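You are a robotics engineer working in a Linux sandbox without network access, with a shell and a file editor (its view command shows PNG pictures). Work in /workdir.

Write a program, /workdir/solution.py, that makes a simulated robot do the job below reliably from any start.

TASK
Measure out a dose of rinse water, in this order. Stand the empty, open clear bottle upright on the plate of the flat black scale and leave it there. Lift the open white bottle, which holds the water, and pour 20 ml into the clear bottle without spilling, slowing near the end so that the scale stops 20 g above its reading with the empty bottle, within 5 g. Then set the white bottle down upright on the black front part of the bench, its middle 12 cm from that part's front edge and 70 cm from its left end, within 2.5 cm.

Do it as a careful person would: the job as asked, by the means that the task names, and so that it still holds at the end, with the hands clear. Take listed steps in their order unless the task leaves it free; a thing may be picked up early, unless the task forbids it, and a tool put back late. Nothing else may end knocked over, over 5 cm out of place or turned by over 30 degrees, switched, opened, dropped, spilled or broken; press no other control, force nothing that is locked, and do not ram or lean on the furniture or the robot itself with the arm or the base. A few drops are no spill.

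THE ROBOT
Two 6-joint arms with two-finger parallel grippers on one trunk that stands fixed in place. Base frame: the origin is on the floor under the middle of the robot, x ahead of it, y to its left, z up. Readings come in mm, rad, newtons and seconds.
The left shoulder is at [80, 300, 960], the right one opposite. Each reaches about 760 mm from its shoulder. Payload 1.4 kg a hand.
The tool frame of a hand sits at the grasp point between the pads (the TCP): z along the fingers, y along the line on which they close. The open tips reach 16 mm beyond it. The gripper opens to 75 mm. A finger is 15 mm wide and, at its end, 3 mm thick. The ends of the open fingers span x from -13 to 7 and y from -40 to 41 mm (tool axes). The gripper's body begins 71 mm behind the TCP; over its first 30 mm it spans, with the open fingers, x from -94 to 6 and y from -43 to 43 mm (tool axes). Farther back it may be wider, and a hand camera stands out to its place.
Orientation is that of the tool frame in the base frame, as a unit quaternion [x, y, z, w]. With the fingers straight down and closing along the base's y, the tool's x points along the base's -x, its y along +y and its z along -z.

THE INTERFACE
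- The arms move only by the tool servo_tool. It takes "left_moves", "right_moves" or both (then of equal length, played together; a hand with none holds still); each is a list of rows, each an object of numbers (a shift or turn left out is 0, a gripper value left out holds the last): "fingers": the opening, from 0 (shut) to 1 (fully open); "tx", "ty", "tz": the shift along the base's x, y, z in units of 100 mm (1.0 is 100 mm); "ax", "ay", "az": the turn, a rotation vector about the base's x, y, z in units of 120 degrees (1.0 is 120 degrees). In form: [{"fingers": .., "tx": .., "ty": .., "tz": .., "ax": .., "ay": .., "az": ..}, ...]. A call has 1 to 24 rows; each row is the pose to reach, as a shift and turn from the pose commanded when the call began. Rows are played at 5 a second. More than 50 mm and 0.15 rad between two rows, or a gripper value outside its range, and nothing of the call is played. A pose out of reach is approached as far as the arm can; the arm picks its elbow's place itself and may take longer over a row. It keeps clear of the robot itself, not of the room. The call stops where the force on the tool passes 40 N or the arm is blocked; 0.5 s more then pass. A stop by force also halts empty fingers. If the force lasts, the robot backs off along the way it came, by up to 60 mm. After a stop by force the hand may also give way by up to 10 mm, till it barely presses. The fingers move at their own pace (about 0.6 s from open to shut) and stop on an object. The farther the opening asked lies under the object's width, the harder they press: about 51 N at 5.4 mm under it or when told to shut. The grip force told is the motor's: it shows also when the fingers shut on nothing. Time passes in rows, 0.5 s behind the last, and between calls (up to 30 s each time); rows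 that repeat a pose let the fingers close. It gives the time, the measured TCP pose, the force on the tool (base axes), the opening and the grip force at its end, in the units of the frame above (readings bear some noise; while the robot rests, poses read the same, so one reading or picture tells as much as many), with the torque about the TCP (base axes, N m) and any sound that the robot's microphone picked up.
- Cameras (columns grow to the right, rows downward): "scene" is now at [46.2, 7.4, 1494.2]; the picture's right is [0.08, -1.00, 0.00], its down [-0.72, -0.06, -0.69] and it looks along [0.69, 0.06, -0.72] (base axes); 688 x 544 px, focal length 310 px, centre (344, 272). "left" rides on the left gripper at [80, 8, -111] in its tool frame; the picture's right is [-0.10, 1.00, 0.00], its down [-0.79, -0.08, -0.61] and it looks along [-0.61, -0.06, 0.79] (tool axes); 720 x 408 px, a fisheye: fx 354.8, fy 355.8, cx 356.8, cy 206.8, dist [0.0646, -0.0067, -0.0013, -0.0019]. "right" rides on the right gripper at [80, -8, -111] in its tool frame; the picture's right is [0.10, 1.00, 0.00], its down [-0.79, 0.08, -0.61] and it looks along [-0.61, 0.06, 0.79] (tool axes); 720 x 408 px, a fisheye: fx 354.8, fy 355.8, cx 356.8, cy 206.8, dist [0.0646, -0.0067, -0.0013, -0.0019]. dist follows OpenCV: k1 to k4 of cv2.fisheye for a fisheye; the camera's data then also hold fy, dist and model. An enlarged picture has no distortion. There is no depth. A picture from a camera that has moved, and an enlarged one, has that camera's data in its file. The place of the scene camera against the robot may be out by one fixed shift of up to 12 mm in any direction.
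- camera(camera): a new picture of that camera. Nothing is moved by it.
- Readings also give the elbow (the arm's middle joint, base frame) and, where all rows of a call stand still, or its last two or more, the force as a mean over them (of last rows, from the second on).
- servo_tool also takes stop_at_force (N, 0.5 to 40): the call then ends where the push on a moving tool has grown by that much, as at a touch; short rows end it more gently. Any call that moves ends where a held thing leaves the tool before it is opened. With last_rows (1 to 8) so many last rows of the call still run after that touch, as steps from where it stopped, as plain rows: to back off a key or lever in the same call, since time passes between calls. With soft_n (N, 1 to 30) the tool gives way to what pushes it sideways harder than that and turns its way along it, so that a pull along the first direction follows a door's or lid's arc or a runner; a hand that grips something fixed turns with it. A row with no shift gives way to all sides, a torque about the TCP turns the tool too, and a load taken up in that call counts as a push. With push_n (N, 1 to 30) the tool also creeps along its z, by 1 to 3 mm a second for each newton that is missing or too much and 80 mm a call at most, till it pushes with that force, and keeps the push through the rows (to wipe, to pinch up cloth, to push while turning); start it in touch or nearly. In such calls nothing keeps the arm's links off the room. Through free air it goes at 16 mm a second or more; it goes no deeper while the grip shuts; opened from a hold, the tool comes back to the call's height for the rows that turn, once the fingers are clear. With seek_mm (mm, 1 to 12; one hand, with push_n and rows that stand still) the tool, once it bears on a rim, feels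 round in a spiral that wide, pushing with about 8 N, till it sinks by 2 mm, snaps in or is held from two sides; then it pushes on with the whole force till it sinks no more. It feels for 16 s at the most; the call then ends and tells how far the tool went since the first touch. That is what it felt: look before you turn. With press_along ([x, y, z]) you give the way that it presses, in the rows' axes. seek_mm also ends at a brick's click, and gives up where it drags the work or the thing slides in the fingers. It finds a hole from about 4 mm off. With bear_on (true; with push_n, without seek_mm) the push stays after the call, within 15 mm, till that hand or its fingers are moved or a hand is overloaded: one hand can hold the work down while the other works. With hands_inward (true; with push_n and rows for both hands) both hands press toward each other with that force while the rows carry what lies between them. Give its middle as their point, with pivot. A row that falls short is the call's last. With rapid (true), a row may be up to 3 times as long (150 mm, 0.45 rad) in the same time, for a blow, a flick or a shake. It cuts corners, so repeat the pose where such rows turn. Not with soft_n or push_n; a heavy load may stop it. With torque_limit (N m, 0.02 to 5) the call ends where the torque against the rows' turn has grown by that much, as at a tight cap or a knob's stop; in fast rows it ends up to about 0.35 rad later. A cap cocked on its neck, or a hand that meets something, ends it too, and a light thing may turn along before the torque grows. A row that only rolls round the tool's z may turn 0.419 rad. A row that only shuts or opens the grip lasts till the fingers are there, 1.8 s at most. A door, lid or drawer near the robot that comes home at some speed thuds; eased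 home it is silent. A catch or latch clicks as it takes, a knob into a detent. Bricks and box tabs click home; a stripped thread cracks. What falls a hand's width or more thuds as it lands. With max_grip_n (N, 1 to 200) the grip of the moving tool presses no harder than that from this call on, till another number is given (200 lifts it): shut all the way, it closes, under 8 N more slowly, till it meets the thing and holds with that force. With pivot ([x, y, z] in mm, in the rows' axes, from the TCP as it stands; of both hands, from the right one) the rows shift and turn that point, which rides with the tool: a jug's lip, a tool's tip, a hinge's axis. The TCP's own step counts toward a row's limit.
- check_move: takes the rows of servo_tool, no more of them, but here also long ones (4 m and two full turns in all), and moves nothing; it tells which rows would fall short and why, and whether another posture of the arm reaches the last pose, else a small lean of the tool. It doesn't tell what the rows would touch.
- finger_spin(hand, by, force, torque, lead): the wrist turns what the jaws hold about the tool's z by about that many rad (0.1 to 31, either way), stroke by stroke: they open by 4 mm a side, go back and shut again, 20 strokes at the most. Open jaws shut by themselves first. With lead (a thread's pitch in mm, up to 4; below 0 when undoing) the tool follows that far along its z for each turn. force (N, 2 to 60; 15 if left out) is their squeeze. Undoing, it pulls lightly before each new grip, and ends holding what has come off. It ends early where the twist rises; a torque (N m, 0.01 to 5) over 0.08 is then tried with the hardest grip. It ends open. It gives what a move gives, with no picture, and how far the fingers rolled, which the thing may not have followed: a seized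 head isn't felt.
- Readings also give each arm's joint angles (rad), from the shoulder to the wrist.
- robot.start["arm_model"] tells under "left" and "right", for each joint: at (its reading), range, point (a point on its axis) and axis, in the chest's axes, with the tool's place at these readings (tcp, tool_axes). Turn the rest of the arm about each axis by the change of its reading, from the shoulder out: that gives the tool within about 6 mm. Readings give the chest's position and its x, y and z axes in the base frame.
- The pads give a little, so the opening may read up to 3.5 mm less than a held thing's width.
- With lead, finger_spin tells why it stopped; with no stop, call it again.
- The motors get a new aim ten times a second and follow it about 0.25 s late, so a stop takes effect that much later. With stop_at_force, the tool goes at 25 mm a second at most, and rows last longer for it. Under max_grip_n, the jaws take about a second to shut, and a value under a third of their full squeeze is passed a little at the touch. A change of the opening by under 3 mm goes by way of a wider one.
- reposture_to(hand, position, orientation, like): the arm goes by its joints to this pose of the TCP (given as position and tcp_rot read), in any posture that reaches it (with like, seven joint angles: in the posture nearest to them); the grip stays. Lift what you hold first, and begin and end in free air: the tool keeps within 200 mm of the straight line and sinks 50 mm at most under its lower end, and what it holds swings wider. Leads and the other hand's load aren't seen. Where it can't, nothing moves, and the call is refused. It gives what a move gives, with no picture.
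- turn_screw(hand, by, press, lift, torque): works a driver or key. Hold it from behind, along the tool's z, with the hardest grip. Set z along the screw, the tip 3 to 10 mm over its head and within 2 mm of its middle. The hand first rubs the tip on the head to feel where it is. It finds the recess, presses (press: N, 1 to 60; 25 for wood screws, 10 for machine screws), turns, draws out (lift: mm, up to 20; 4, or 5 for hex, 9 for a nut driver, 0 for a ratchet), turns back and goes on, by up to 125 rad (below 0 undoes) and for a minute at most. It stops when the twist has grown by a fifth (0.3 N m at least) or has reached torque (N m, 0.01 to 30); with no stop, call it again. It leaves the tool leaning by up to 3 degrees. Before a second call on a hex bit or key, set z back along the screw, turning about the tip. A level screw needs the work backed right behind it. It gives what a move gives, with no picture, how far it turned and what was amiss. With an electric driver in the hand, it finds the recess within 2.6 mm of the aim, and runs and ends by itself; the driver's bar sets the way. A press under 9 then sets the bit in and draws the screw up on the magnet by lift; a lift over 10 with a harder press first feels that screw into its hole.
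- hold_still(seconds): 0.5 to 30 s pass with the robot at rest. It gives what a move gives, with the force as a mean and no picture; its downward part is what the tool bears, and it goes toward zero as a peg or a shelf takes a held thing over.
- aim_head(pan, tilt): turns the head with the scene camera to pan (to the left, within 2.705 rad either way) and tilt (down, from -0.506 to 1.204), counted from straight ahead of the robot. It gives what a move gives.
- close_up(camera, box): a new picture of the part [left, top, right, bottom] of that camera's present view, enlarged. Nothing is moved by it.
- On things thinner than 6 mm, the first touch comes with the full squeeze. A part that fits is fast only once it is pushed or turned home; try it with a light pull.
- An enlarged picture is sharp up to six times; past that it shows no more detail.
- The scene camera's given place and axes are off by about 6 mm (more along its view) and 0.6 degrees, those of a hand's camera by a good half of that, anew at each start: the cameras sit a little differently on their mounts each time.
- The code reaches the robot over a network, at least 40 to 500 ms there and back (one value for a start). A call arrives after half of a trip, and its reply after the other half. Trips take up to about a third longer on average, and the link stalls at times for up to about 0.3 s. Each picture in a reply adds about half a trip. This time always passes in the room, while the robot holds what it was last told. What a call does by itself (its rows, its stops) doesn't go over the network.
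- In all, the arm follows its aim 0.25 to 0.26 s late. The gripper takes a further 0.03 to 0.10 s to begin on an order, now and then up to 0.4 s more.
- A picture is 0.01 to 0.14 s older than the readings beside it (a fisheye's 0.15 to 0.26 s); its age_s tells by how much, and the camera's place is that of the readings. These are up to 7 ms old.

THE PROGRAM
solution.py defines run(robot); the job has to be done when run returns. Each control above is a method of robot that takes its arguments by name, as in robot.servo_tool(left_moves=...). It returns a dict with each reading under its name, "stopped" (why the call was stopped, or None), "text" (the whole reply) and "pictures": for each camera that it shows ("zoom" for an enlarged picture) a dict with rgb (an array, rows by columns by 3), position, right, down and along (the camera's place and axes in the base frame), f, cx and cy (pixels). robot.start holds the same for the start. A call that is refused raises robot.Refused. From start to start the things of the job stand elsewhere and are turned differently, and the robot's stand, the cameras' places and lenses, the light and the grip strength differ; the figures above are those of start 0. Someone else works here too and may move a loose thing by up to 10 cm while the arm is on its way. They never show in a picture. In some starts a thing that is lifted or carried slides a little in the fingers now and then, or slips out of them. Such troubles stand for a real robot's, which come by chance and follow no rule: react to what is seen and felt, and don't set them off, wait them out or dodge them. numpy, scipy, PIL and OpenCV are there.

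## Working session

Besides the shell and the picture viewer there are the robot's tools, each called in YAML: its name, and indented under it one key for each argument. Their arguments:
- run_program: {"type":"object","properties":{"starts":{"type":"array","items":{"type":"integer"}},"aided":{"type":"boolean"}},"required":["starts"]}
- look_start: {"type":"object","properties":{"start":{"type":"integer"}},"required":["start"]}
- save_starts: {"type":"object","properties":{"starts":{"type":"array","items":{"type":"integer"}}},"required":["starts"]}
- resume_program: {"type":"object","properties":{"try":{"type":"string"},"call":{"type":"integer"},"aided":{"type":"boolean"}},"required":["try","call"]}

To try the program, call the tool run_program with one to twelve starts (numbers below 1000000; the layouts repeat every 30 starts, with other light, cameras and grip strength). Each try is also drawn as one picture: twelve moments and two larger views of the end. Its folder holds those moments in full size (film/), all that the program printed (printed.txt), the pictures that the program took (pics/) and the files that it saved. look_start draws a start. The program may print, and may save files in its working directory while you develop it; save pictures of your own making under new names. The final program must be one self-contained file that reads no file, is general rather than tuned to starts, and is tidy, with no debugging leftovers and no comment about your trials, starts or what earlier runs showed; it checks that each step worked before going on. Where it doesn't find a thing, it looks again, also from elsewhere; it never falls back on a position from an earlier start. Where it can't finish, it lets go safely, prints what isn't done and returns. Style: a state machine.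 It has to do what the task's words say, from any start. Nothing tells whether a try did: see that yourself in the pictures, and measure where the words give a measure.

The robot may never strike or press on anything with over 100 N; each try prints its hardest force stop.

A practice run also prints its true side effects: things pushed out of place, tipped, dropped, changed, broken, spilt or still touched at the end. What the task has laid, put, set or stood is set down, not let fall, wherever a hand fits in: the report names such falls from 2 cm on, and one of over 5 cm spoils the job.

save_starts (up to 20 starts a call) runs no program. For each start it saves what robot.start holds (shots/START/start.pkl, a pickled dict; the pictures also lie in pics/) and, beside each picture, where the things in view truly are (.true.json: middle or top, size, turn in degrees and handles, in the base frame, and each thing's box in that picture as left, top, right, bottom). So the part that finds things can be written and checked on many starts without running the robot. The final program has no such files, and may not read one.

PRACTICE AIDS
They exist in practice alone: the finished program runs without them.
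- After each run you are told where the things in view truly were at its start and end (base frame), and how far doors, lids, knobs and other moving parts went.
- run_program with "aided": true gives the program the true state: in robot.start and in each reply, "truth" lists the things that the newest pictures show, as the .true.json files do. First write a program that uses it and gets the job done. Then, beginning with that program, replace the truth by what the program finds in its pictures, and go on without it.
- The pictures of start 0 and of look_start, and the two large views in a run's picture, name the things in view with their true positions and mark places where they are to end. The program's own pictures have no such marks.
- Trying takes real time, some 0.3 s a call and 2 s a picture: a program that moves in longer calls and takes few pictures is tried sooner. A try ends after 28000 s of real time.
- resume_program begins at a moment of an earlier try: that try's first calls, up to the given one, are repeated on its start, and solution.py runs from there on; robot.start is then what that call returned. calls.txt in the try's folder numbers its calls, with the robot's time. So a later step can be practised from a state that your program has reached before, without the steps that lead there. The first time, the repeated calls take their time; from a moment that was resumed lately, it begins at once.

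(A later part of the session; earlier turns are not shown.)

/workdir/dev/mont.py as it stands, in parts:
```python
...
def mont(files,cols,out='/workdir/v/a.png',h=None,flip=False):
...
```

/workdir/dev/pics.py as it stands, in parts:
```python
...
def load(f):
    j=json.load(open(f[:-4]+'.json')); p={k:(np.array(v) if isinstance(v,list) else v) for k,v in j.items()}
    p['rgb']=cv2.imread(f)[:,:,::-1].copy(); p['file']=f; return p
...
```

run_program:
  starts: [1,8,3]
  aided: true

```text
start 1: the program ran to its end; ended at 164 s after 147 calls; force stops 0; side effects: none; picture: runs/010_start1/film.png
truly, at the start (base frame, mm): clear spray bottle middle [469.0, 206.0, 850.0], turned -22.0 degrees; parcel scale pan top [518.0, 44.0, 778.0], turned -90.0 degrees; alcohol refill bottle middle [522.0, -165.0, 835.0], turned 146.0 degrees; repair bench top [790.0, -90.0, 760.0], turned -90.0 degrees; red refill cap middle [550.0, -300.0, 768.0], turned -90.0 degrees; parcel scale middle [500.0, 44.0, 769.0], turned -90.0 degrees; parcel scale tare button middle [414.0, -11.0, 779.0], slid to -0.0 (shut 0.0, open 2.0); spray button middle [626.0, 478.0, 776.0], slid to -0.0 (shut 0.0, open 5.0); red socket switch middle [700.0, 253.0, 798.0], turned to -12.0 degrees (shut -12.0, open 12.0); white spray head middle [727.0, 509.0, 776.0], turned -73.0 degrees; white phone frame middle [727.0, -369.0, 764.0], turned -63.0 degrees; steel screw tray middle [675.0, 94.0, 766.0], turned -86.0 degrees; large phone battery middle [782.0, -179.0, 783.0], turned -93.0 degrees; white tablet middle [789.0, -174.0, 773.0], turned -95.0 degrees; main circuit board middle [741.0, -518.0, 761.0], turned -91.0 degrees; opened smartphone middle [793.0,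 -181.0, 782.0], turned -93.0 degrees
truly, at the end (base frame, mm): clear spray bottle middle [498.0, 37.0, 868.0], turned -40.0 degrees; parcel scale pan top [518.0, 44.0, 778.0], turned -90.0 degrees; alcohol refill bottle middle [463.0, -191.0, 835.0], turned 144.0 degrees; repair bench top [790.0, -90.0, 760.0], turned -90.0 degrees; red refill cap middle [550.0, -300.0, 768.0], turned -90.0 degrees; spray button middle [626.0, 478.0, 776.0], slid to -0.0 (shut 0.0, open 5.0); white spray head middle [727.0, 509.0, 776.0], turned -73.0 degrees
truly, parts that move: parcel scale tare button slides from 0 (shut) to 2 (open) mm: -0 at the start, -0 to -0 on the way, -0 at the end; spray button slides from 0 (shut) to 5 (open) mm: -0 at the start, -0 to -0 on the way, -0 at the end; red socket switch turns from -12 (shut) to 12 (open) degrees: -12 at the start, -12 to -12 on the way, -12 at the end
] bias [ 2.4  3.6  3.1 -8.8  4.8  2.1] w 66.3 27.8
        read tilt 77.35 true 79 lip u,v,z [1.7 0.2 7.5] corr [-2.7  2.9 -6.9] [498.0, 37.0, 868.0]
 120.0   GRAMS 14
 121.5   594 t78.0 [543.6 -27.5 968.3] err [-0.3  0.  -0.1] rot [-0.1 -0.  -0. ] bias [ 1.2  3.6  2.7 -8.8  3.5  2.3] w 66.3 28.3
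        read tilt 78.09 true 79 lip u,v,z [ 0.1 -0.6  7.5] corr [-2.9  2.2 -5.9] [498.0, 37.0, 868.0]
 121.5   GRAMS 15
        read tilt 78.04 true 79 lip u,v,z [ 0.1 -0.6  7.5] corr [-3.1  2.8 -6.5] [498.0, 37.0, 868.0]
 123.8   GRAMS 17
 126.2   655 cut [542.2 -25.1 961.7] err [-1.2  1.8 -1.8] rot [-0.1 -0.2  0.2] bias [-3.3  3.6 -3.3  1.2  1.2  4.5] w 66.3 27.9
GRAMS 57 38
GRAMS 56
GRAMS 56
 134.1   694 t55 [546.3 -28.6 966.9] err [1.2 0.5 1.2] rot [ 0.3  0.3 -0.1] bias [-2.6  1.5  7.5 -8.9  2.6  1.3] w 66.3 28.2
 136.7   698 t30 [561.8 -51.7 953.7] err [-0.9 -0.3 -1.1] rot [ 0.2 -0.   0.2] bias [-2.   2.2  3.6 -4.4  5.2  0.7] w 66.3 28.2
 139.6   703 stage [566.6 -58.9 916.3] err [-1.4 -1.2 -3.5] rot [-0.4  0.2  0.1] bias [-1.6  1.2 -4.1 -2.9  5.8  7. ] w 66.3 28.0
GRAMS 55
 143.2   714 carry [ 463.4 -190.1  920.2] err [ 3.4 -0.1  4.2] rot [ 0.4 -0.6 -0.4] bias [-1.1  1.4  6.2 -2.1  3.2  4.4] w 66.3 27.9
 146.0   718 over [ 454.  -190.   861.7] err [-2.  -0.3 -0.4] rot [-0.1  0.4  0.2] bias [-1.1  1.5 -1.  -4.   3.1  2.7] w 66.3 28.2
        truth right [458.0, -191.0, 860.0] tilt 2 [784.0, 936.0]
 148.1   723 near [ 455.7 -191.1  838.3] err [-0.3 -1.4 -0.8] rot [-0.2  0.1 -0.3] bias [-0.6  0.8 -2.6 -3.7  0.7  2.7] w 66.3 27.8
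 149.5   726 down [ 457.2 -188.7  835.6] err [1.2 1.  3.5] rot [ 0.2 -0.2  0.1] bias [ -0.6  14.4  -2.6 -16.3   0.7   2.7] w 66.3 28.1
        truth right [462.0, -190.0, 836.0] tilt 1 [760.0, 912.0]
        truth right [463.0, -191.0, 835.0] tilt 0 [760.0, 910.0]
 154.4   733 back [ 411.3 -201.6  862.1] err [2.1 0.8 1.2] rot [ 0.4 -0.7  0.2] bias [ 2.6 -1.1 -1.2 12.1  0.7  1.5] w 74.9 0.1
        truth right [463.0, -191.0, 835.0] tilt 0 [760.0, 910.0]
 156.0   735 away [ 341.  -221.4  921.4] err [-2.8 -1.2 -0.7] rot [-0.4  0.1 -0.2] bias [ 0.8  7.8 -6.5  3.3 -3.3  1.5] w 74.9 0.0
 158.9   738 park [ 298.7 -465.6  995.7] err [ 1.1  0.7 -4.3] rot [0.6 0.3 0.2] bias [ -0.2   7.8 -12.4  10.    2.    1.5] w 74.9 0.0
 162.6   741 park [296.5 464.3 995.7] err [-1.1 -2.  -4.3] rot [-0.3  0.7 -0.6] bias [-1.4 -5.7 -6.7 10.3  0.6  0.6] w 74.9 0.1
GRAMS 55
        truth right [463.0, -191.0, 835.0] tilt 0 [760.0, 910.0]
goal [ 460. -190.  760.]

start 8: the program ran to its end; ended at 115 s after 113 calls; force stops 0; side effects: none; picture: runs/010_start8/film.png
truly, at the start (base frame, mm): clear spray bottle middle [642.0, 315.0, 850.0], turned -47.0 degrees; parcel scale pan top [669.0, 70.0, 778.0], turned -90.0 degrees; alcohol refill bottle middle [696.0, -93.0, 835.0], turned 92.0 degrees; repair bench top [890.0, -40.0, 760.0], turned -90.0 degrees; red refill cap middle [650.0, -250.0, 768.0], turned -90.0 degrees; parcel scale tare button middle [565.0, 15.0, 779.0], slid to -0.0 (shut 0.0, open 2.0); parcel scale middle [651.0, 70.0, 769.0], turned -90.0 degrees; red socket switch middle [800.0, 303.0, 798.0], turned to -12.0 degrees (shut -12.0, open 12.0)
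truly, at the end (base frame, mm): clear spray bottle middle [653.0, 49.0, 868.0], turned -81.0 degrees; parcel scale pan top [669.0, 70.0, 778.0], turned -90.0 degrees; alcohol refill bottle middle [561.0, -142.0, 835.0], turned 94.0 degrees; repair bench top [890.0, -40.0, 760.0], turned -90.0 degrees
truly, parts that move: parcel scale tare button slides from 0 (shut) to 2 (open) mm: -0 at the start, -0 to -0 on the way, -0 at the end; red socket switch turns from -12 (shut) to 12 (open) degrees: -12 at the start, -12 to -12 on the way, -12 at the end; spray button slides from 0 (shut) to 5 (open) mm: -0 at the start, -0 to -0 on the way, -0 at the end
0, 49.0, 868.0]
  79.0   GRAMS 0
  80.5   243 t76.0 [699.6 -14.  966.8] err [0.4 1.5 0.5] rot [ 0.2 -0.2  0.3] bias [ 3.2  0.2  1.3 -4.8 10.1 -5.1] w 66.4 30.8
        read tilt 75.97 true 78 lip u,v,z [0.4 1.6 7.8] corr [-2.   4.4 -4.9] [653.0, 49.0, 868.0]
  80.5   GRAMS 0
  81.7   256 t76.5 [699.  -15.3 964.4] err [-0.2  0.2 -2.5] rot [-0.5 -0.2 -0.1] bias [ 3.2  0.2 -2.4 -2.4  6.1 -1.9] w 66.4 30.1
        read tilt 77.01 true 79 lip u,v,z [-0.5  0.2  3.5] corr [-2.3  3.7 -5.4] [653.0, 49.0, 868.0]
  81.7   GRAMS 36
  83.0   277 cut [698.7 -11.4 967.2] err [-0.   3.4  5. ] rot [ 0.1 -0.7  0. ] bias [-2.8 -0.   3.2 -1.5 -0.5 -2. ] w 66.4 30.6
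GRAMS 40 38
GRAMS 40
GRAMS 39
  89.4   352 t55 [700.7 -19.5 963.4] err [-0.2 -1.5 -3.2] rot [-0.3  0.3 -0.1] bias [-2.1 -1.6  1.1 -3.  -2.1  0.3] w 66.4 29.9
  91.8   364 t30 [717.7 -41.9 955.7] err [-1.  -0.4  0.1] rot [ 0.2 -0.   0.3] bias [-1.1  4.6 -5.   0.6  2.1  0.2] w 66.4 29.9
  94.5   379 stage [723.4 -48.8 918.4] err [-0.7 -0.3 -1.4] rot [-0.   0.4  0. ] bias [-0.8  4.5 -5.3  0.6  4.  -0.5] w 66.4 30.0
GRAMS 40
  97.7   396 carry [ 560.8 -139.2  914.7] err [ 0.8  0.8 -1.3] rot [-0.1  0.3 -0. ] bias [-2.3 -0.5  2.4 -8.   3.  -0.9] w 66.4 30.2
  99.0   403 over [ 556.6 -141.9  862.6] err [-0.1 -0.2 -1. ] rot [-0.   0.3 -0.1] bias [ -2.3  -1.1   3.9 -13.    2.7  -0.9] w 66.4 30.1
        truth right [559.0, -140.0, 861.0] tilt 2 [784.0, 937.0]
 100.6   413 near [ 555.4 -141.2  840.6] err [-1.3  0.5  0. ] rot [ 0.  -0.2  0.1] bias [-2.5 -0.4  0.6 -8.4  1.9 -0.9] w 66.4 30.0
 101.9   420 down [ 557.  -142.6  836.7] err [ 0.3 -0.9  3.1] rot [ 0.3 -0.4  0.1] bias [-2.5  6.6 -3.6 -6.   1.9 -0.9] w 66.4 29.6
        truth right [560.0, -140.0, 836.0] tilt 2 [759.0, 913.0]
        truth right [561.0, -142.0, 835.0] tilt 0 [760.0, 910.0]
 105.8   442 back [ 511.6 -159.6  861.1] err [ 1.9 -0.6 -0.6] rot [-0.2 -0.1 -0.1] bias [-0.7  0.5  3.4 -6.   1.9 -0.9] w 75.1 0.1
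        truth right [561.0, -142.0, 835.0] tilt 0 [760.0, 910.0]
 107.3   449 away [ 445.6 -181.5  920.5] err [ 0.7 -0.5 -0.6] rot [ 0.  -0.4  0.1] bias [ 1.1 -3.9  0.8  9.7  4.3  0.9] w 75.1 0.0
 110.3   461 park [ 295.5 -465.7  997.4] err [-2.2  0.7 -2.6] rot [ 0.2  0.7 -0. ] bias [ 1.2 -3.3 -1.8  4.8  1.7  0.9] w 75.1 0.1
 114.2   476 park [295.  463.2 998. ] err [-2.7 -3.  -2. ] rot [-0.1  0.4  0.5] bias [-16.    1.9  -4.9   5.9 -19.1 -11.6] w 75.1 0.0
GRAMS 40
        truth right [561.0, -142.0, 835.0] tilt 0 [760.0, 910.0]
goal [ 560. -140.  760.]

start 3: the program ran to its end; ended at 169 s after 149 calls; force stops 0; side effects: none; picture: runs/010_start3/film.png
truly, at the start (base frame, mm): clear spray bottle middle [576.0, 191.0, 850.0], turned 113.0 degrees; parcel scale pan top [584.0, -30.0, 778.0], turned -90.0 degrees; alcohol refill bottle middle [618.0, -198.0, 835.0], turned 158.0 degrees; repair bench top [790.0, -140.0, 760.0], turned -90.0 degrees; red refill cap middle [550.0, -350.0, 768.0], turned -90.0 degrees; parcel scale tare button middle [480.0, -85.0, 779.0], slid to -0.0 (shut 0.0, open 2.0); spray button middle [626.0, 428.0, 776.0], slid to -0.0 (shut 0.0, open 5.0); white spray head middle [727.0, 459.0, 776.0], turned -73.0 degrees; red socket switch middle [700.0, 203.0, 798.0], turned to -12.0 degrees (shut -12.0, open 12.0); parcel scale middle [566.0, -30.0, 769.0], turned -90.0 degrees; white phone frame middle [727.0, -419.0, 764.0], turned -63.0 degrees; large phone battery middle [782.0, -229.0, 783.0], turned -93.0 degrees; white tablet middle [789.0, -224.0, 773.0], turned -95.0 degrees; opened smartphone middle [793.0, -231.0, 782.0], turned -93.0 degrees; black tablet middle [802.0, -234.0, 764.0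], turned -93.0 degrees; repaired blue phone middle [815.0, 330.0, 764.0], turned -12.0 degrees
truly, at the end (base frame, mm): clear spray bottle middle [569.0, -46.0, 868.0], turned 90.0 degrees; parcel scale pan top [584.0, -30.0, 778.0], turned -90.0 degrees; alcohol refill bottle middle [461.0, -242.0, 835.0], turned 157.0 degrees; repair bench top [790.0, -140.0, 760.0], turned -90.0 degrees; red refill cap middle [550.0, -350.0, 768.0], turned -90.0 degrees; spray button middle [626.0, 428.0, 776.0], slid to -0.0 (shut 0.0, open 5.0); white spray head middle [727.0, 459.0, 776.0], turned -73.0 degrees
truly, parts that move: parcel scale tare button slides from 0 (shut) to 2 (open) mm: -0 at the start, -0 to -0 on the way, -0 at the end; spray button slides from 0 (shut) to 5 (open) mm: -0 at the start, -0 to -0 on the way, -0 at the end; red socket switch turns from -12 (shut) to 12 (open) degrees: -12 at the start, -12 to -12 on the way, -12 at the end
[-6.7  7.7 -9.3] [569.0, -46.0, 868.0]
 119.1   GRAMS 11
        read tilt 80.24 true 79 lip u,v,z [1.9 2.1 8.5] corr [-6.7  7.6 -9.4] [569.0, -46.0, 868.0]
 121.5   GRAMS 13
        read tilt 80.23 true 79 lip u,v,z [1.9 2.1 9.5] corr [-6.9  7.4 -8.2] [569.0, -46.0, 868.0]
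 123.9   GRAMS 14
        read tilt 80.29 true 79 lip u,v,z [1.9 2.1 9.5] corr [-6.9  7.3 -8.2] [569.0, -46.0, 868.0]
 126.3   GRAMS 16
        read tilt 80.29 true 79 lip u,v,z [1.9 2.1 9.5] corr [-7.   7.2 -8.4] [569.0, -46.0, 868.0]
 128.2   GRAMS 17
 130.5   594 cut [ 616.7 -108.3  972.1] err [-1.1  2.8  2.6] rot [-0.2 -0.4 -0.1] bias [-6.   1.9 -6.8  4.9 -7.1  2.5] w 67.3 29.2
GRAMS 54 38
GRAMS 54
GRAMS 54
 138.7   631 t55 [ 620.6 -114.8  969.6] err [ 1.  -1.2 -0.3] rot [0.2 0.2 0.3] bias [-3.2  1.9 -1.2 -1.2 -1.4  3.7] w 67.3 29.1
 141.4   637 t30 [ 639.  -136.6  960.6] err [1.2 0.3 1. ] rot [ 0.5 -0.1  0. ] bias [-2.4  0.4  3.4  0.9  1.   0. ] w 67.3 29.4
 144.4   643 stage [ 643.4 -146.2  923.2] err [-0.3 -2.2 -1.3] rot [-0.  -0.  -0.3] bias [-2.4  0.5 -3.1  0.9  0.3 -0.2] w 67.3 29.6
GRAMS 54
 148.6   659 carry [ 461.9 -240.5  918.2] err [ 1.9 -0.5  2.2] rot [ 0.1 -0.3 -0.3] bias [-2.2  0.4  2.7  1.2 -1.8 -0.9] w 67.3 29.1
 150.0   662 over [ 456.  -239.   864.2] err [-0.5  1.1 -0.7] rot [0.2 0.  0.2] bias [-2.2 -1.2  1.8  3.7 -1.8 -0.9] w 67.3 29.5
        truth right [459.0, -241.0, 861.0] tilt 1 [785.0, 938.0]
 152.2   668 near [ 456.  -242.1  840.8] err [-0.5 -2.  -1.1] rot [-0.2  0.4 -0.3] bias [-2.   2.1  1.8 -8.5 -1.8 -0.9] w 67.3 28.8
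 153.6   672 down [ 456.4 -239.8  836.8] err [-0.1  0.3  1.9] rot [ 0.3 -0.4  0. ] bias [-1.5  4.4  1.8 -3.6 -1.8 -0.9] w 67.3 29.6
        truth right [460.0, -241.0, 836.0] tilt 2 [760.0, 912.0]
        truth right [461.0, -242.0, 835.0] tilt 0 [760.0, 910.0]
 158.3   679 back [ 405.3 -247.7  858.7] err [-1.  -0.6 -0.5] rot [-0.1  0.1  0.1] bias [ 1.2  4.8  0.2 -2.9  2.3 -0.9] w 75.0 0.1
        truth right [461.0, -242.0, 835.0] tilt 0 [760.0, 910.0]
 160.0   681 away [ 330.4 -259.   912.5] err [-5.7 -0.9 -6.2] rot [-0.3  1.6  0.1] bias [  1.3  10.3  -5.5 -28.6   2.8  -0.9] w 75.0 0.0
 162.6   684 park [ 303.1 -469.1 1000.9] err [ 5.6 -2.7  0.9] rot [-0.5 -0.7  0. ] bias [-4.3  2.2 -6.4  4.2  2.8 -0.9] w 75.0 0.0
 166.9   689 park [294.9 465.3 996.9] err [-2.6 -0.9 -3.1] rot [-0.3  0.4  0. ] bias [ 0.2  4.5 -9.3  0.2 -0.5 -0.5] w 75.0 0.1
GRAMS 54
        truth right [461.0, -242.0, 835.0] tilt 0 [760.0, 910.0]
goal [ 460. -240.  760.]
```

```bash
cd /workdir; cut -c1-175 runs/010_start1/printed.txt | head -150
```

```text
   3.2     4 park [ 296.4  465.6 1001.4] err [-1.2 -0.7  1.4] rot [ 0.3 -0.  -0.4] bias [ 0.8  4.8 -0.4 -4.8  2.4  0. ] w 74.9 0.0
   6.5     8 park [ 297.5 -465.1 1001.9] err [-0.1  1.2  1.9] rot [-0.3  0.   0.3] bias [-6.   3.   3.1 -6.  -3.8  0. ] w 74.9 0.0
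display (array([427.,  55., 778.]), 0.0) 0
  13.1    19 far [322.5 240.8 921.8] err [-0.3  1.2 -3.2] rot [0.1 0.4 0.4] bias [ 3.3  0.9 -5.6 -2.1 -0.7  0. ] w 74.9 0.0
        truth left [469.0, 206.0, 850.0] tilt 0 [760.0, 941.0]
  16.3    23 s120 [352.5 233.2 869.8] err [ 0.5  0.3 -0.2] rot [ 0.2 -0.  -0. ] bias [ 3.3 -6.4  3.4  0.9 -0.7  2.7] w 74.9 0.0
        truth left [469.0, 206.0, 850.0] tilt 0 [760.0, 941.0]
  18.7    27 s55 [415.8 217.4 871.1] err [ 0.4 -0.9  1.1] rot [-0.3 -0.5 -0.2] bias [ 3.3 -4.5 -1.5  7.2 -0.7  2.7] w 74.9 0.1
        truth left [469.0, 206.0, 850.0] tilt 0 [760.0, 941.0]
  21.9    33 s0 [469.3 205.  869.4] err [ 0.3 -1.  -0.6] rot [-0.   0.1  0.1] bias [ 3.3  2.3 -6.   6.5  0.8 -0.4] w 74.9 0.0
        truth left [475.0, 205.0, 851.0] tilt 2 [760.0, 943.0]
        truth left [476.0, 207.0, 851.0] tilt 2 [759.0, 943.0]
   foot in hand [   6.1    2.5 -110.7] 64.5
  28.5    47 lift [469.4 205.4 916.4] err [-0.5  0.9  1.7] rot [-0.1 -0.   0.1] bias [ 2.3 -2.1 -2.  -0.4  0.8 -0.4] w 64.5 17.5
        truth left [475.0, 208.0, 897.0] tilt 2 [805.0, 989.0]
  32.2    55 over [493.   29.2 915.6] err [-0.4  0.2 -0.1] rot [-0.1 -0.5  0. ] bias [  1.6   1.8 -14.6  17.   -2.6   0.4] w 64.5 18.5
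        truth left [501.0, 38.0, 897.0] tilt 2 [805.0, 989.0]
  34.4    59 near [493.9  28.6 894. ] err [ 0.5 -0.4  1.3] rot [ 0.1  0.4 -0.1] bias [ 1.6  1.4 -2.4 -0.4 -2.6  0.4] w 64.5 18.1
  35.8    62 down [493.4  27.8 887.5] err [-0.  -1.2  1.8] rot [ 0.  -0.  -0.2] bias [ 1.6  3.2  3.3 -7.9 -2.2  0.4] w 64.5 18.1
        truth left [501.0, 36.0, 869.0] tilt 2 [777.0, 962.0]
   grams 79
        truth left [501.0, 34.0, 869.0] tilt 3 [777.0, 962.0]
  40.9    73 back [453.5  54.3 910.3] err [ 0.8 -1.9 -0.6] rot [-0.3 -0.1 -0.2] bias [ 0.6 -2.6  3.8  2.4 -0.1 -0.7] w 74.9 0.1
        truth left [498.0, 37.0, 868.0] tilt 0 [778.0, 959.0]
  42.5    76 watch [396.3 108.1 918.2] err [ 0.7 -0.6 -0.8] rot [-0.2 -0.2 -0. ] bias [ 0.6 -5.7  2.1 13.   0.6 -1. ] w 74.9 0.0
        truth left [498.0, 37.0, 868.0] tilt 0 [778.0, 959.0]
tare 38
  47.8    87 far [ 375.1 -208.7  885.7] err [-2.9 -1.6 -5.3] rot [-0.2  0.7 -0. ] bias [-3.1 -0.7 -7.5 -3.6 -3.8  0. ] w 74.9 0.0
        truth right [522.0, -165.0, 835.0] tilt 0 [760.0, 910.0]
  51.9    95 s120 [ 406.3 -198.1  835.2] err [-0.5  0.6 -0.8] rot [0.2 0.1 0.2] bias [ 1.  -5.   2.9 -4.8 -1.6  0. ] w 74.9 0.0
        truth right [522.0, -165.0, 835.0] tilt 0 [760.0, 910.0]
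  57.5   104 s55 [ 469.  -181.2  835.9] err [-0.2 -0.8 -0.1] rot [ 0.1 -0.   0. ] bias [ 1.   0.2 -0.2 -1.3  4.2  0. ] w 74.9 0.1
        truth right [522.0, -165.0, 835.0] tilt 0 [760.0, 910.0]
  59.7   108 s0 [ 517.2 -166.5  835.2] err [-1.  -0.4 -0.8] rot [-0.2 -0.3 -0.3] bias [ 1.  -1.8 -6.3 12.6 -0.2  0. ] w 74.9 0.1
        truth right [522.0, -165.0, 835.0] tilt 0 [760.0, 910.0]
        truth right [522.0, -166.0, 835.0] tilt 1 [760.0, 911.0]
   foot in hand [  4.   -0.2 -75.1] 66.8
  66.0   121 lift [ 517.2 -165.4  880.8] err [-0.8  0.4  0.7] rot [-0.1  0.5  0.2] bias [ 1.   4.2 -4.6 -2.3  2.3  0. ] w 66.3 28.9
        truth right [521.0, -165.0, 878.0] tilt 2 [802.0, 954.0]
  68.8   129 stage [565.5 -55.9 911. ] err [-0.  -0.6 -3.1] rot [-0.1 -0.1 -0.1] bias [ 1.1  0.9 -9.7  9.4 -0.2  0.9] w 66.3 28.0
  71.6   133 t30 [561.  -49.2 949.5] err [ 0.8 -0.3  0.4] rot [-0.2  0.4 -0. ] bias [ 2.5  1.  -0.   0.6  0.8  1. ] w 66.3 28.5
  74.7   139 t55 [547.9 -34.4 965. ] err [-0.9  0.1 -2. ] rot [-0.2  0.4 -0. ] bias [ 1.8 -0.6 -0.4 -2.   0.1 -0.3] w 66.3 27.6
        read tilt 54.92 true 56 lip u,v,z [-16.7  -1.3  32.8] corr [-2.6  1.6 -7.1] [498.0, 37.0, 868.0]
g 38
  78.0   149 t62 [543.9 -26.8 966.2] err [-0.  -0.3 -0.7] rot [0.1 0.1 0.2] bias [ 3.6 -0.7 -3.   0.7  4.8  0.1] w 66.3 28.2
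        read tilt 61.91 true 63 lip u,v,z [-4.4 -0.1 26.2] corr [-2.4  1.8 -6.1] [498.0, 37.0, 868.0]
g 38
  81.0   161 t67 [541.7 -25.4 963.6] err [-0.8 -0.3  0.1] rot [-0.3  0.3 -0. ] bias [ 3.1  0.7 -0.7 -6.4  3.8  0.4] w 66.3 28.0
        read tilt 67.07 true 68 lip u,v,z [-0.5 -0.6 17.9] corr [-2.   1.2 -5.2] [498.0, 37.0, 868.0]
g 38
  83.4   176 t68.5 [543.3 -23.8 964.9] err [0.9 1.1 2.4] rot [ 0.1 -0.1  0.3] bias [  3.6   0.9   8.1 -13.2   8.3   1.7] w 66.3 28.4
        read tilt 68.50 true 70 lip u,v,z [ 1.   0.8 16.3] corr [-2.8  1.8 -6.2] [498.0, 37.0, 868.0]
  83.4   GRAMS 0
  85.2   187 t70.0 [543.2 -26.9 961.5] err [-0.2 -1.1 -2.1] rot [-0.2  0.  -0.3] bias [  3.6   0.9   5.8 -11.1   5.2   1.2] w 66.3 27.7
        read tilt 70.15 true 72 lip u,v,z [-0.3 -1.   8.7] corr [-3.8  2.  -8.2] [498.0, 37.0, 868.0]
  85.2   GRAMS 0
  87.1   199 t71.5 [543.2 -27.2 961.4] err [-1.4 -0.9 -4.2] rot [-0.2  0.4  0.1] bias [  3.9   0.9  -3.8 -11.1   7.2   0.6] w 66.3 28.0
        read tilt 71.40 true 73 lip u,v,z [-0.7 -0.6  8.4] corr [-2.7  2.2 -6.8] [498.0, 37.0, 868.0]
  87.1   GRAMS 0
  89.4   212 t73.0 [544.6 -25.6 966.9] err [0.9 1.1 2.7] rot [ 0.3 -0.4  0.1] bias [ 3.9  0.9 -1.3 -8.3  9.9  1.1] w 66.3 28.4
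        read tilt 72.99 true 74 lip u,v,z [-0.3  0.3 12.1] corr [-2.9  1.4 -6.7] [498.0, 37.0, 868.0]
  89.4   GRAMS 0
  91.0   222 t73.5 [544.1 -26.6 965.6] err [ 0.1 -0.6  1.5] rot [-0.  -0.3 -0.2] bias [ 3.9  3.6 -1.3 -8.3  7.5  1.1] w 66.3 28.4
        read tilt 73.72 true 75 lip u,v,z [-0.1  0.8 10.8] corr [-2.5  2.5 -5.7] [498.0, 37.0, 868.0]
  91.0   GRAMS 0
  92.6   230 t74.0 [544.1 -26.4 964.1] err [0.5 0.8 1. ] rot [-0.1 -0.   0. ] bias [  3.9   3.6   4.9 -13.3   7.5   1.1] w 66.3 28.4
        read tilt 74.10 true 75 lip u,v,z [-0.1  0.7  8.8] corr [-2.4  2.2 -5.7] [498.0, 37.0, 868.0]
  92.6   GRAMS 0
  94.7   244 t74.5 [543.5 -28.  962.7] err [-0.2 -0.8 -1.1] rot [-0.   0.1 -0.3] bias [  3.9   3.6   3.8 -12.6   5.3  -1.5] w 66.3 28.0
        read tilt 74.50 true 76 lip u,v,z [-1.  -0.9  5.5] corr [-2.9  1.9 -7. ] [498.0, 37.0, 868.0]
  94.7   GRAMS 0
  96.3   259 t75.0 [543.8 -27.1 964.3] err [ 0.1  0.2 -0.1] rot [-0.2 -0.2 -0.1] bias [  3.9   3.6   3.8 -12.6   5.3  -0.2] w 66.3 27.9
        read tilt 75.25 true 77 lip u,v,z [-0.  -0.6  6.2] corr [-3.2  2.1 -7. ] [498.0, 37.0, 868.0]
  96.3   GRAMS 0
  97.8   271 t75.5 [543.9 -27.1 965.9] err [0.1 0.2 0.8] rot [-0.  -0.3 -0.2] bias [  3.9   3.6   3.8 -12.6   5.3  -0.4] w 66.3 28.3
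        read tilt 75.68 true 77 lip u,v,z [-0.7  0.3  7.2] corr [-2.3  2.  -7. ] [498.0, 37.0, 868.0]
  97.8   GRAMS 0
  99.9   290 t76.0 [543.7 -27.3 964.9] err [-0.1  0.1 -0.9] rot [-0.1  0.1  0. ] bias [  3.6   3.6   3.8 -12.1   5.3  -0.5] w 66.3 28.1
        read tilt 76.01 true 77 lip u,v,z [-0.  -0.7  6.2] corr [-3.   2.1 -6.6] [498.0, 37.0, 868.0]
  99.9   GRAMS 0
 101.4   319 t76.5 [544.  -27.4 966.3] err [ 0.2  0.  -0.1] rot [-0.1 -0.   0.2] bias [  4.5   3.6   3.8 -12.1   8.5   1.1] w 66.3 27.7
        read tilt 76.56 true 78 lip u,v,z [-0.6 -0.1  5.8] corr [-2.4  2.2 -7.6] [498.0, 37.0, 868.0]
 101.4   GRAMS 1
 103.0   347 t77.0 [544.3 -27.4 968.5] err [0.4 0.1 1.4] rot [-0.2 -0.5 -0.1] bias [  4.5   3.6   3.8 -12.1   4.8   3.7] w 66.3 27.9
        read tilt 77.47 true 79 lip u,v,z [-0.5  0.2  6.5] corr [-2.7  2.3 -7.9] [498.0, 37.0, 868.0]
 103.0   GRAMS 3
        read tilt 77.52 true 79 lip u,v,z [ 0.1 -0.7  6.5] corr [-2.9  1.5 -8. ] [498.0, 37.0, 868.0]
 105.4   GRAMS 7
        read tilt 77.52 true 79 lip u,v,z [ 0.1 -0.7  6.5] corr [-2.8  1.5 -8. ] [498.0, 37.0, 868.0]
 107.2   GRAMS 9
        read tilt 77.52 true 79 lip u,v,z [ 0.1 -0.7  7.5] corr [-2.7  1.4 -7.1] [498.0, 37.0, 868.0]
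 109.7   GRAMS 11
        read tilt 77.51 true 79 lip u,v,z [ 0.9 -0.1  7.5] corr [-2.7  2.3 -7.1] [498.0, 37.0, 868.0]
 112.0   GRAMS 12
        read tilt 77.51 true 79 lip u,v,z [ 0.9 -0.1  7.5] corr [-2.6  2.2 -7.2] [498.0, 37.0, 868.0]
 114.3   GRAMS 13
        read tilt 77.51 true 79 lip u,v,z [ 0.9 -0.1  7.5] corr [-2.5  2.2 -7.2] [498.0, 37.0, 868.0]
 116.2   GRAMS 14
        read tilt 77.51 true 79 lip u,v,z [ 0.9 -0.1  7.5] corr [-2.4  2.1 -7.3] [498.0, 37.0, 868.0]
 118.5   GRAMS 14
 120.0   584 t77.5 [543.3 -26.  968.3] err [-0.6  1.5  0.6] rot [ 0.2 -0.1  0.2] bias [ 2.4  3.6  3.1 -8.8  4.8  2.1] w 66.3 27.8
        read tilt 77.35 true 79 lip u,v,z [1.7 0.2 7.5] corr [-2.7  2.9 -6.9] [498.0, 37.0, 868.0]
 120.0   GRAMS 14
 121.5   594 t78.0 [543.6 -27.5 968.3] err [-0.3  0.  -0.1] rot [-0.1 -0.  -0. ] bias [ 1.2  3.6  2.7 -8.8  3.5  2.3] w 66.3 28.3
        read tilt 78.09 true 79 lip u,v,z [ 0.1 -0.6  7.5] corr [-2.9  2.2 -5.9] [498.0, 37.0, 868.0]
 121.5   GRAMS 15
        read tilt 78.04 true 79 lip u,v,z [ 0.1 -0.6  7.5] corr [-3.1  2.8 -6.5] [498.0, 37.0, 868.0]
 123.8   GRAMS 17
 126.2   655 cut [542.2 -25.1 961.7] err [-1.2  1.8 -1.8] rot [-0.1 -0.2  0.2] bias [-3.3  3.6 -3.3  1.2  1.2  4.5] w 66.3 27.9
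GRAMS 57 38
GRAMS 56
GRAMS 56
 134.1   694 t55 [546.3 -28.6 966.9] err [1.2 0.5 1.2] rot [ 0.3  0.3 -0.1] bias [-2.6  1.5  7.5 -8.9  2.6  1.3] w 66.3 28.2
 136.7   698 t30 [561.8 -51.7 953.7] err [-0.9 -0.3 -1.1] rot [ 0.2 -0.   0.2] bias [-2.   2.2  3.6 -4.4  5.2  0.7] w 66.3 28.2
 139.6   703 stage [566.6 -58.9 916.3] err [-1.4 -1.2 -3.5] rot [-0.4  0.2  0.1] bias [-1.6  1.2 -4.1 -2.9  5.8  7. ] w 66.3 28.0
GRAMS 55
 143.2   714 carry [ 463.4 -190.1  920.2] err [ 3.4 -0.1  4.2] rot [ 0.4 -0.6 -0.4] bias [-1.1  1.4  6.2 -2.1  3.2  4.4] w 66.3 27.9
 146.0   718 over [ 454.  -190.   861.7] err [-2.  -0.3 -0.4] rot [-0.1  0.4  0.2] bias [-1.1  1.5 -1.  -4.   3.1  2.7] w 66.3 28.2
        truth right [458.0, -191.0, 860.0] tilt 2 [784.0, 936.0]
 148.1   723 near [ 455.7 -191.1  838.3] err [-0.3 -1.4 -0.8] rot [-0.2  0.1 -0.3] bias [-0.6  0.8 -2.6 -3.7  0.7  2.7] w 66.3 27.8
 149.5   726 down [ 457.2 -188.7  835.6] err [1.2 1.  3.5] rot [ 0.2 -0.2  0.1] bias [ -0.6  14.4  -2.6 -16.3   0.7   2.7] w 66.3 28.1
        truth right [462.0, -190.0, 836.0] tilt 1 [760.0, 912.0]
        truth right [463.0, -191.0, 835.0] tilt 0 [760.0, 910.0]
 154.4   733 back [ 411.3 -201.6  862.1] err [2.1 0.8 1.2] rot [ 0.4 -0.7  0.2] bias [ 2.6 -1.1 -1.2 12.1  0.7  1.5] w 74.9 0.1
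        truth right [463.0, -191.0, 835.0] tilt 0 [760.0, 910.0]
 156.0   735 away [ 341.  -221.4  921.4] err [-2.8 -1.2 -0.7] rot [-0.4  0.1 -0.2] bias [ 0.8  7.8 -6.5  3.3 -3.3  1.5] w 74.9 0.0
 158.9   738 park [ 298.7 -465.6  995.7] err [ 1.1  0.7 -4.3] rot [0.6 0.3 0.2] bias [ -0.2   7.8 -12.4  10.    2.    1.5] w 74.9 0.0
 162.6   741 park [296.5 464.3 995.7] err [-1.1 -2.  -4.3] rot [-0.3  0.7 -0.6] bias [-1.4 -5.7 -6.7 10.3  0.6  0.6] w 74.9 0.1
GRAMS 55
        truth right [463.0, -191.0, 835.0] tilt 0 [760.0, 910.0]
goal [ 460. -190.  760.]
```

```bash
cd /workdir; for s in 8 3; do echo == $s; grep -v GRAMS runs/010_start$s/printed.txt | sed 's/bias \[[^]]*\]//' | cut -c1-130 | head -52; grep -B1 GRAMS runs/010_start$s/printed.txt | grep -v '^--' | sed 's/corr.*//' | paste - - | head -42 | cut -c1-110; done
```

```text
== 8
   3.1     4 park [ 298.3  466.1 1003. ] err [ 0.6 -0.1  3. ] rot [ 0.2 -0.1 -0.2]  w 75.1 0.0
   6.2     7 park [ 296.6 -465.2 1001. ] err [-1.1  1.2  1. ] rot [-0.2 -0.1  0.3]  w 75.1 0.0
display (array([580.5,  65.5, 778. ]), 0.0) 0
  11.3    17 far [488.6 311.5 919.6] err [-3.5  0.4 -5.4] rot [-0.2  0.7  0.1]  w 75.1 0.1
        truth left [642.0, 315.0, 850.0] tilt 0 [760.0, 941.0]
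  15.7    24 s120 [522.2 311.3 869.1] err [ 0.2 -0.6 -0.9] rot [ 0.2  0.  -0.1]  w 75.1 0.1
        truth left [642.0, 315.0, 850.0] tilt 0 [760.0, 941.0]
  17.6    28 s55 [587.4 312.7 869.7] err [ 0.4 -0.9 -0.3] rot [-0.1  0.  -0.1]  w 75.1 0.0
        truth left [642.0, 315.0, 850.0] tilt 0 [760.0, 941.0]
  19.2    31 s0 [641.8 314.6 868.6] err [-0.2 -0.4 -1.4] rot [-0.  0. -0.]  w 75.1 0.0
        truth left [642.0, 315.0, 850.0] tilt 0 [760.0, 941.0]
        truth left [643.0, 314.0, 851.0] tilt 0 [760.0, 941.0]
   foot in hand [   0.7    0.2 -108.9] 65.1
  25.8    44 lift [643.6 314.2 915.6] err [1.3 0.4 1.7] rot [-0.1 -0.1  0.3]  w 65.1 15.7
        truth left [644.0, 315.0, 897.0] tilt 0 [806.0, 987.0]
  29.6    54 over [650.3  53.5 915.4] err [-0.  -1.8  1.5] rot [-0.1  0.1  0.3]  w 65.1 15.7
        truth left [651.0, 50.0, 894.0] tilt 1 [803.0, 986.0]
  31.5    58 near [649.8  55.4 892.5] err [-0.5  0.1  1.6] rot [-0.1  0.  -0.3]  w 65.1 15.5
  33.4    61 down [651.3  52.  889.2] err [ 1.  -3.3  5.3] rot [-0.5 -0.9 -0.2]  w 65.1 15.5
        truth left [652.0, 48.0, 869.0] tilt 2 [777.0, 961.0]
   grams 152
        truth left [655.0, 49.0, 868.0] tilt 0 [778.0, 959.0]
  37.6    69 back [607.1  82.1 903.7] err [-1.8 -0.5 -5.6] rot [-0.   0.8 -0.3]  w 75.1 0.1
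        truth left [653.0, 49.0, 868.0] tilt 0 [778.0, 959.0]
  38.9    71 watch [553.4 119.  921.6] err [ 2.8 -1.7  2.6] rot [-0.  -0.9 -0.2]  w 75.1 0.0
        truth left [653.0, 49.0, 868.0] tilt 0 [778.0, 959.0]
tare 38
  43.8    83 far [ 554.  -140.1  887.3] err [ 0.6 -0.6 -3.7] rot [ 0.   0.5 -0.4]  w 75.1 0.1
        truth right [696.0, -93.0, 835.0] tilt 0 [760.0, 910.0]
  45.5    87 s120 [ 581.3 -128.9  836.1] err [-0.6  1.3  0.1] rot [-0.3 -0.1  0.5]  w 75.1 0.1
        truth right [696.0, -93.0, 835.0] tilt 0 [760.0, 910.0]
  47.4    91 s55 [ 643.1 -110.9  835.5] err [-0.6 -0.9 -0.5] rot [-0.  -0.4  0.1]  w 75.1 0.2
        truth right [696.0, -93.0, 835.0] tilt 0 [760.0, 910.0]
  49.1    95 s0 [692.2 -93.7 836.2] err [0.  0.5 0.2] rot [ 0.1 -0.1 -0.1]  w 75.1 0.0
        truth right [696.0, -93.0, 835.0] tilt 0 [760.0, 910.0]
        truth right [696.0, -91.0, 835.0] tilt 1 [760.0, 911.0]
   foot in hand [  3.3   1.7 -76.6] 67.2
  54.8   108 lift [691.4 -92.2 878.4] err [-1.3  0.5 -3.2] rot [-0.4  0.7  0.2]  w 66.4 30.5
        truth right [694.0, -91.0, 873.0] tilt 3 [796.0, 950.0]
  56.5   113 stage [720.5 -46.3 915. ] err [-0.8 -1.8 -0.6] rot [ 0.1  0.2 -0.2]  w 66.4 30.1
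  59.4   117 t30 [716.6 -35.2 950.6] err [ 0.6  2.3 -0.7] rot [-0.1  0.   0.2]  w 66.4 30.8
  62.2   122 t55 [703.5 -22.1 973.9] err [-0.8 -0.2  4.6] rot [-0.  -0.2 -0.2]  w 66.4 29.6
        read tilt 55.15 true 57 lip u,v,z [-15.9  -0.2  41.6] corr [-2.1  3.4 -4.6] [653.0, 49.0, 868.0]
g 38
  64.7   132 t62 [698.9 -15.7 971.4] err [ 0.1 -0.3  4.8] rot [ 0.1 -0.3 -0. ]  w 66.4 30.5
        read tilt 62.12 true 64 lip u,v,z [-4.8 -0.7 31. ] corr [-2.3  3.  -4.1] [653.0, 49.0, 868.0]
g 38
  67.0   143 t67 [697.4 -13.2 961.5] err [-0.4 -0.  -2. ] rot [0.1 0.1 0.1]  w 66.4 30.7
        read tilt 66.82 true 69 lip u,v,z [-0.1  0.5 15.6] corr [-1.8  3.7 -3.5] [653.0, 49.0, 868.0]
g 38
  68.6   155 t68.5 [698.  -13.8 960.5] err [ 0.5  0.3 -2.4] rot [-0.4 -0.1 -0.1]  w 66.4 30.1
        read tilt 68.86 true 71 lip u,v,z [ 0.5  0.7 10. ] corr [-2.4  4.3 -5.5] [653.0, 49.0, 868.0]
        read tilt 68.86 true 71 lip u,v,z [ 0.5  0.7 10. ] 	  68.6   GRAMS 0
        read tilt 69.80 true 72 lip u,v,z [-0.1 -0.2 11.7] 	  70.0   GRAMS 0
        read tilt 71.58 true 73 lip u,v,z [-1.3 -0.1 14.4] 	  71.3   GRAMS 0
        read tilt 73.11 true 75 lip u,v,z [ 0.5 -0.   9.8] 	  72.8   GRAMS 0
        read tilt 73.51 true 75 lip u,v,z [-0.3 -0.4 10.8] 	  74.0   GRAMS 0
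        read tilt 74.28 true 76 lip u,v,z [-0.8 -0.   8.5] 	  75.1   GRAMS 0
        read tilt 74.64 true 76 lip u,v,z [-0.3 -1.4  6.5] 	  76.5   GRAMS 0
        read tilt 75.08 true 77 lip u,v,z [-0.7  0.1  8.2] 	  77.6   GRAMS 0
        read tilt 75.32 true 77 lip u,v,z [ 0.1  0.6 10.2] 	  79.0   GRAMS 0
        read tilt 75.97 true 78 lip u,v,z [0.4 1.6 7.8] 	  80.5   GRAMS 0
        read tilt 77.01 true 79 lip u,v,z [-0.5  0.2  3.5] 	  81.7   GRAMS 36
  83.0   277 cut [698.7 -11.4 967.2] err [-0.   3.4  5. ] rot [ 0.1 -0.7  0. ] bias [-2.8 -0.   3.2 -1.5 -0.5 
GRAMS 40	GRAMS 39
  94.5   379 stage [723.4 -48.8 918.4] err [-0.7 -0.3 -1.4] rot [-0.   0.4  0. ] bias [-0.8  4.5 -5.3  0.6  4.
 114.2   476 park [295.  463.2 998. ] err [-2.7 -3.  -2. ] rot [-0.1  0.4  0.5] bias [-16.    1.9  -4.9   5.9 
== 3
   3.2     3 park [ 297.3  465.3 1003.2] err [-0.2 -0.9  3.2] rot [ 0.1  0.1 -0.1]  w 75.0 0.1
   6.5     6 park [ 297.3 -465.9 1002.8] err [-0.2  0.5  2.8] rot [-0.2  0.1  0.4]  w 75.0 0.1
display (array([478.5, -40. , 778. ]), 0.0) 0
  13.5    18 far [425.6 224.  920.6] err [-3.6  2.  -4.4] rot [-0.1  0.4  0.1]  w 75.0 0.0
        truth left [576.0, 191.0, 850.0] tilt 0 [760.0, 941.0]
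  16.7    23 s120 [458.8 215.7 869.7] err [ 0.2 -0.1 -0.3] rot [ 0.1 -0.1 -0.1]  w 75.0 0.1
        truth left [576.0, 191.0, 850.0] tilt 0 [760.0, 941.0]
  20.1    28 s55 [522.3 203.6 869.3] err [ 0.1  1.2 -0.7] rot [-0.   0.5  0.1]  w 75.0 0.1
        truth left [576.0, 191.0, 850.0] tilt 0 [760.0, 941.0]
  22.3    32 s0 [574.9 190.1 870.3] err [-1.1 -0.9  0.3] rot [-0.1  0.  -0. ]  w 75.0 0.0
        truth left [576.0, 191.0, 850.0] tilt 0 [760.0, 941.0]
        truth left [576.0, 190.0, 851.0] tilt 0 [760.0, 941.0]
   foot in hand [   1.     1.1 -110.6] 64.5
  29.2    46 lift [574.9 186.9 916.8] err [-0.1 -2.   1.2] rot [-0.  -0.3 -0.2]  w 64.5 20.1
        truth left [576.0, 188.0, 895.0] tilt 0 [805.0, 986.0]
  34.5    56 over [564.2 -47.1 916.8] err [-0.4 -1.5  1.2] rot [ 0.1 -0.1  0. ]  w 64.5 19.6
        truth left [566.0, -45.0, 894.0] tilt 1 [803.0, 985.0]
  36.9    60 near [565.  -45.4 893.5] err [0.4 0.2 0.9] rot [ 0.2 -0.   0.2]  w 64.5 19.9
  38.4    63 down [566.  -46.5 890.9] err [ 1.4 -0.9  5.3] rot [-0.4 -0.6 -0.1]  w 64.5 19.9
        truth left [567.0, -46.0, 869.0] tilt 1 [778.0, 960.0]
   grams 155
        truth left [569.0, -46.0, 868.0] tilt 0 [778.0, 959.0]
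  43.6    73 back [524.3 -17.2 906.6] err [-0.4  0.6 -6.3] rot [0.3 0.6 0.1]  w 75.0 0.1
        truth left [569.0, -46.0, 868.0] tilt 0 [778.0, 959.0]
  45.2    76 watch [466.8  25.7 920.9] err [0.2 0.  1.9] rot [-0.3 -0.3 -0.2]  w 75.0 0.1
        truth left [569.0, -46.0, 868.0] tilt 0 [778.0, 959.0]
tare 38
  50.7    88 far [ 466.6 -226.6  885.3] err [-3.8 -1.6 -5.7] rot [-0.1  0.5 -0.2]  w 75.0 0.1
        truth right [618.0, -198.0, 835.0] tilt 0 [760.0, 910.0]
  54.9    95 s120 [ 500.3 -219.3  836.4] err [0.3 0.3 0.4] rot [ 0.1 -0.1  0.2]  w 75.0 0.0
        truth right [618.0, -198.0, 835.0] tilt 0 [760.0, 910.0]
  57.3    99 s55 [ 563.6 -207.9  835.6] err [-0.3 -0.  -0.4] rot [-0.1 -0.2  0.1]  w 75.0 0.0
        truth right [618.0, -198.0, 835.0] tilt 0 [760.0, 910.0]
  59.5   104 s0 [ 614.3 -198.8  836. ] err [ 0.2 -0.1  0. ] rot [-0.2  0.1  0.1]  w 75.0 0.1
        truth right [618.0, -198.0, 835.0] tilt 0 [760.0, 910.0]
        truth right [619.0, -197.0, 836.0] tilt 2 [760.0, 912.0]
   foot in hand [  3.5   0.2 -77.9] 67.3
  66.0   117 lift [ 615.2 -197.7  883.9] err [-0.3 -0.5  1. ] rot [-0.   0.2 -0.1]  w 67.3 29.3
        truth right [618.0, -198.0, 878.0] tilt 2 [802.0, 955.0]
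  68.2   122 stage [ 635.3 -138.1  916. ] err [-1.7  0.1 -0.9] rot [0.3 0.2 0.3]  w 67.3 29.9
  71.3   129 t30 [ 632.2 -130.8  953.5] err [1.1 0.4 1.6] rot [-0.  -0.1 -0.3]  w 67.3 29.9
  74.3   134 t55 [ 620.1 -114.9  970.3] err [1.  0.8 1.1] rot [ 0.  -0.1  0.3]  w 67.3 30.0
        read tilt 55.03 true 54 lip u,v,z [-14.9  -1.   37.2] corr [-4.5  2.7 -6. ] [569.0, -46.0, 868.0]
g 38
  77.9   145 t62 [ 616.6 -108.2  971.3] err [0.6 0.3 3.6] rot [-0.  -0.1  0.3]  w 67.3 29.9
        read tilt 62.08 true 61 lip u,v,z [-1.7 -0.1 30.7] corr [-6.1  4.2 -4.8] [569.0, -46.0, 868.0]
g 38
  81.0   152 t67 [ 616.9 -108.3  964.4] err [0.6 0.  0.5] rot [ 0.  -0.1  0.1]  w 67.3 30.1
        read tilt 67.06 true 66 lip u,v,z [ 0.4  0.2 17.5] corr [-6.5  4.6 -4.9] [569.0, -46.0, 868.0]
g 38
  83.4   158 t68.5 [ 617.7 -108.1  966.3] err [0.7 0.9 2.4] rot [-0.  -0.2 -0.3]  w 67.3 29.1
        read tilt 68.65 true 67 lip u,v,z [ 0.9  2.  17.2] corr [-6.2  5.2 -5.1] [569.0, -46.0, 868.0]
        read tilt 68.65 true 67 lip u,v,z [ 0.9  2.  17.2] 	  83.4   GRAMS 0
        read tilt 70.07 true 69 lip u,v,z [ 1.3  0.4 10.6] 	  85.2   GRAMS 3
        read tilt 70.06 true 69 lip u,v,z [ 2.  -0.4 10.6] 	  87.6   GRAMS 0
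        read tilt 71.62 true 70 lip u,v,z [ 1.   1.1 10.3] 	  90.0   GRAMS 1
        read tilt 72.92 true 72 lip u,v,z [ 1.3 -0.3  7.7] 	  91.8   GRAMS 3
        read tilt 73.75 true 72 lip u,v,z [ 0.5 -0.9  8.7] 	  93.4   GRAMS 1
        read tilt 73.96 true 73 lip u,v,z [2.3 0.2 9.4] 	  95.6   GRAMS 1
        read tilt 74.74 true 73 lip u,v,z [ 1.7  0.8 11.4] 	  97.2   GRAMS 0
        read tilt 75.08 true 74 lip u,v,z [1.9 0.8 9.1] 	  98.8   GRAMS 0
        read tilt 75.55 true 74 lip u,v,z [ 1.7 -0.2  7.1] 	 101.0   GRAMS 1
        read tilt 75.82 true 75 lip u,v,z [1.3 0.6 6.8] 	 102.6   GRAMS 0
        read tilt 76.83 true 75 lip u,v,z [2.1 1.1 7.8] 	 104.2   GRAMS 0
        read tilt 76.96 true 76 lip u,v,z [2.2 1.  7.5] 	 106.3   GRAMS 0
        read tilt 77.34 true 76 lip u,v,z [1.4 0.4 7.5] 	 107.9   GRAMS 0
        read tilt 78.08 true 77 lip u,v,z [ 2.1 -0.5  5.2] 	 109.5   GRAMS 0
        read tilt 78.59 true 77 lip u,v,z [2.1 0.1 6.2] 	 111.7   GRAMS 0
        read tilt 79.19 true 78 lip u,v,z [ 2.2 -0.2  5.8] 	 113.4   GRAMS 0
        read tilt 79.97 true 79 lip u,v,z [1.7 0.5 7.5] 	 115.0   GRAMS 1
        read tilt 80.22 true 79 lip u,v,z [1.1 1.5 8.5] 	 117.2   GRAMS 8
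        read tilt 80.24 true 79 lip u,v,z [1.9 2.1 8.5] 	 119.1   GRAMS 11
        read tilt 80.24 true 79 lip u,v,z [1.9 2.1 8.5] 	 121.5   GRAMS 13
        read tilt 80.23 true 79 lip u,v,z [1.9 2.1 9.5] 	 123.9   GRAMS 14
        read tilt 80.29 true 79 lip u,v,z [1.9 2.1 9.5] 	 126.3   GRAMS 16
        read tilt 80.29 true 79 lip u,v,z [1.9 2.1 9.5] 	 128.2   GRAMS 17
 130.5   594 cut [ 616.7 -108.3  972.1] err [-1.1  2.8  2.6] rot [-0.2 -0.4 -0.1] bias [-6.   1.9 -6.8  4.9 -7
GRAMS 54	GRAMS 54
 144.4   643 stage [ 643.4 -146.2  923.2] err [-0.3 -2.2 -1.3] rot [-0.  -0.  -0.3] bias [-2.4  0.5 -3.1  0.9 
 166.9   689 park [294.9 465.3 996.9] err [-2.6 -0.9 -3.1] rot [-0.3  0.4  0. ] bias [ 0.2  4.5 -9.3  0.2 -0.5
```

```bash
cd /workdir; cat > dev/logs.py <<'E'
import pickle,cv2,numpy as np
def read(run):
    out=[]
    with open(f'/workdir/runs/{run}/log.pkl','rb') as f:
        while True:
            try: out.append(pickle.load(f))
            except EOFError: break
    st={}; T={}
    for i,e in enumerate(out):
        st={**st,**e['reply']}; T={**T,**e['reply'].get('truth',{})}; e['state']=st; e['T']=T; e['i']=i
    return out
def pic(e,c=None):
    P=e['reply']['pics']; p=dict(P[c] if c else list(P.values())[0]); p['rgb']=cv2.imdecode(np.frombuffer(p['rgb'],np.uint8),1)[:,:,::-1].copy(); return p
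def pics(log,*tags): return [e for e in log[1:] if e['reply']['pics'] and (not tags or e['tag'] in tags)]
E
python3 - <<'E'
import sys; sys.path.insert(0,'dev')
from logs import *; from mont import mont
ims=[]
for s,idx in((1,[0,2,8,9,10,12]),(8,[0,2,3,4,5,6]),(3,[0,2,3,8,9,10])):
    L=read(f'010_start{s}'); P=pics(L,'lip','lip cut'); print(len(P))
    ims+=[pic(P[min(i,len(P)-1)])['rgb'][:,:,::-1] for i in idx]
mont(ims,6,h=400)
E
```

```text
14
7
15
```

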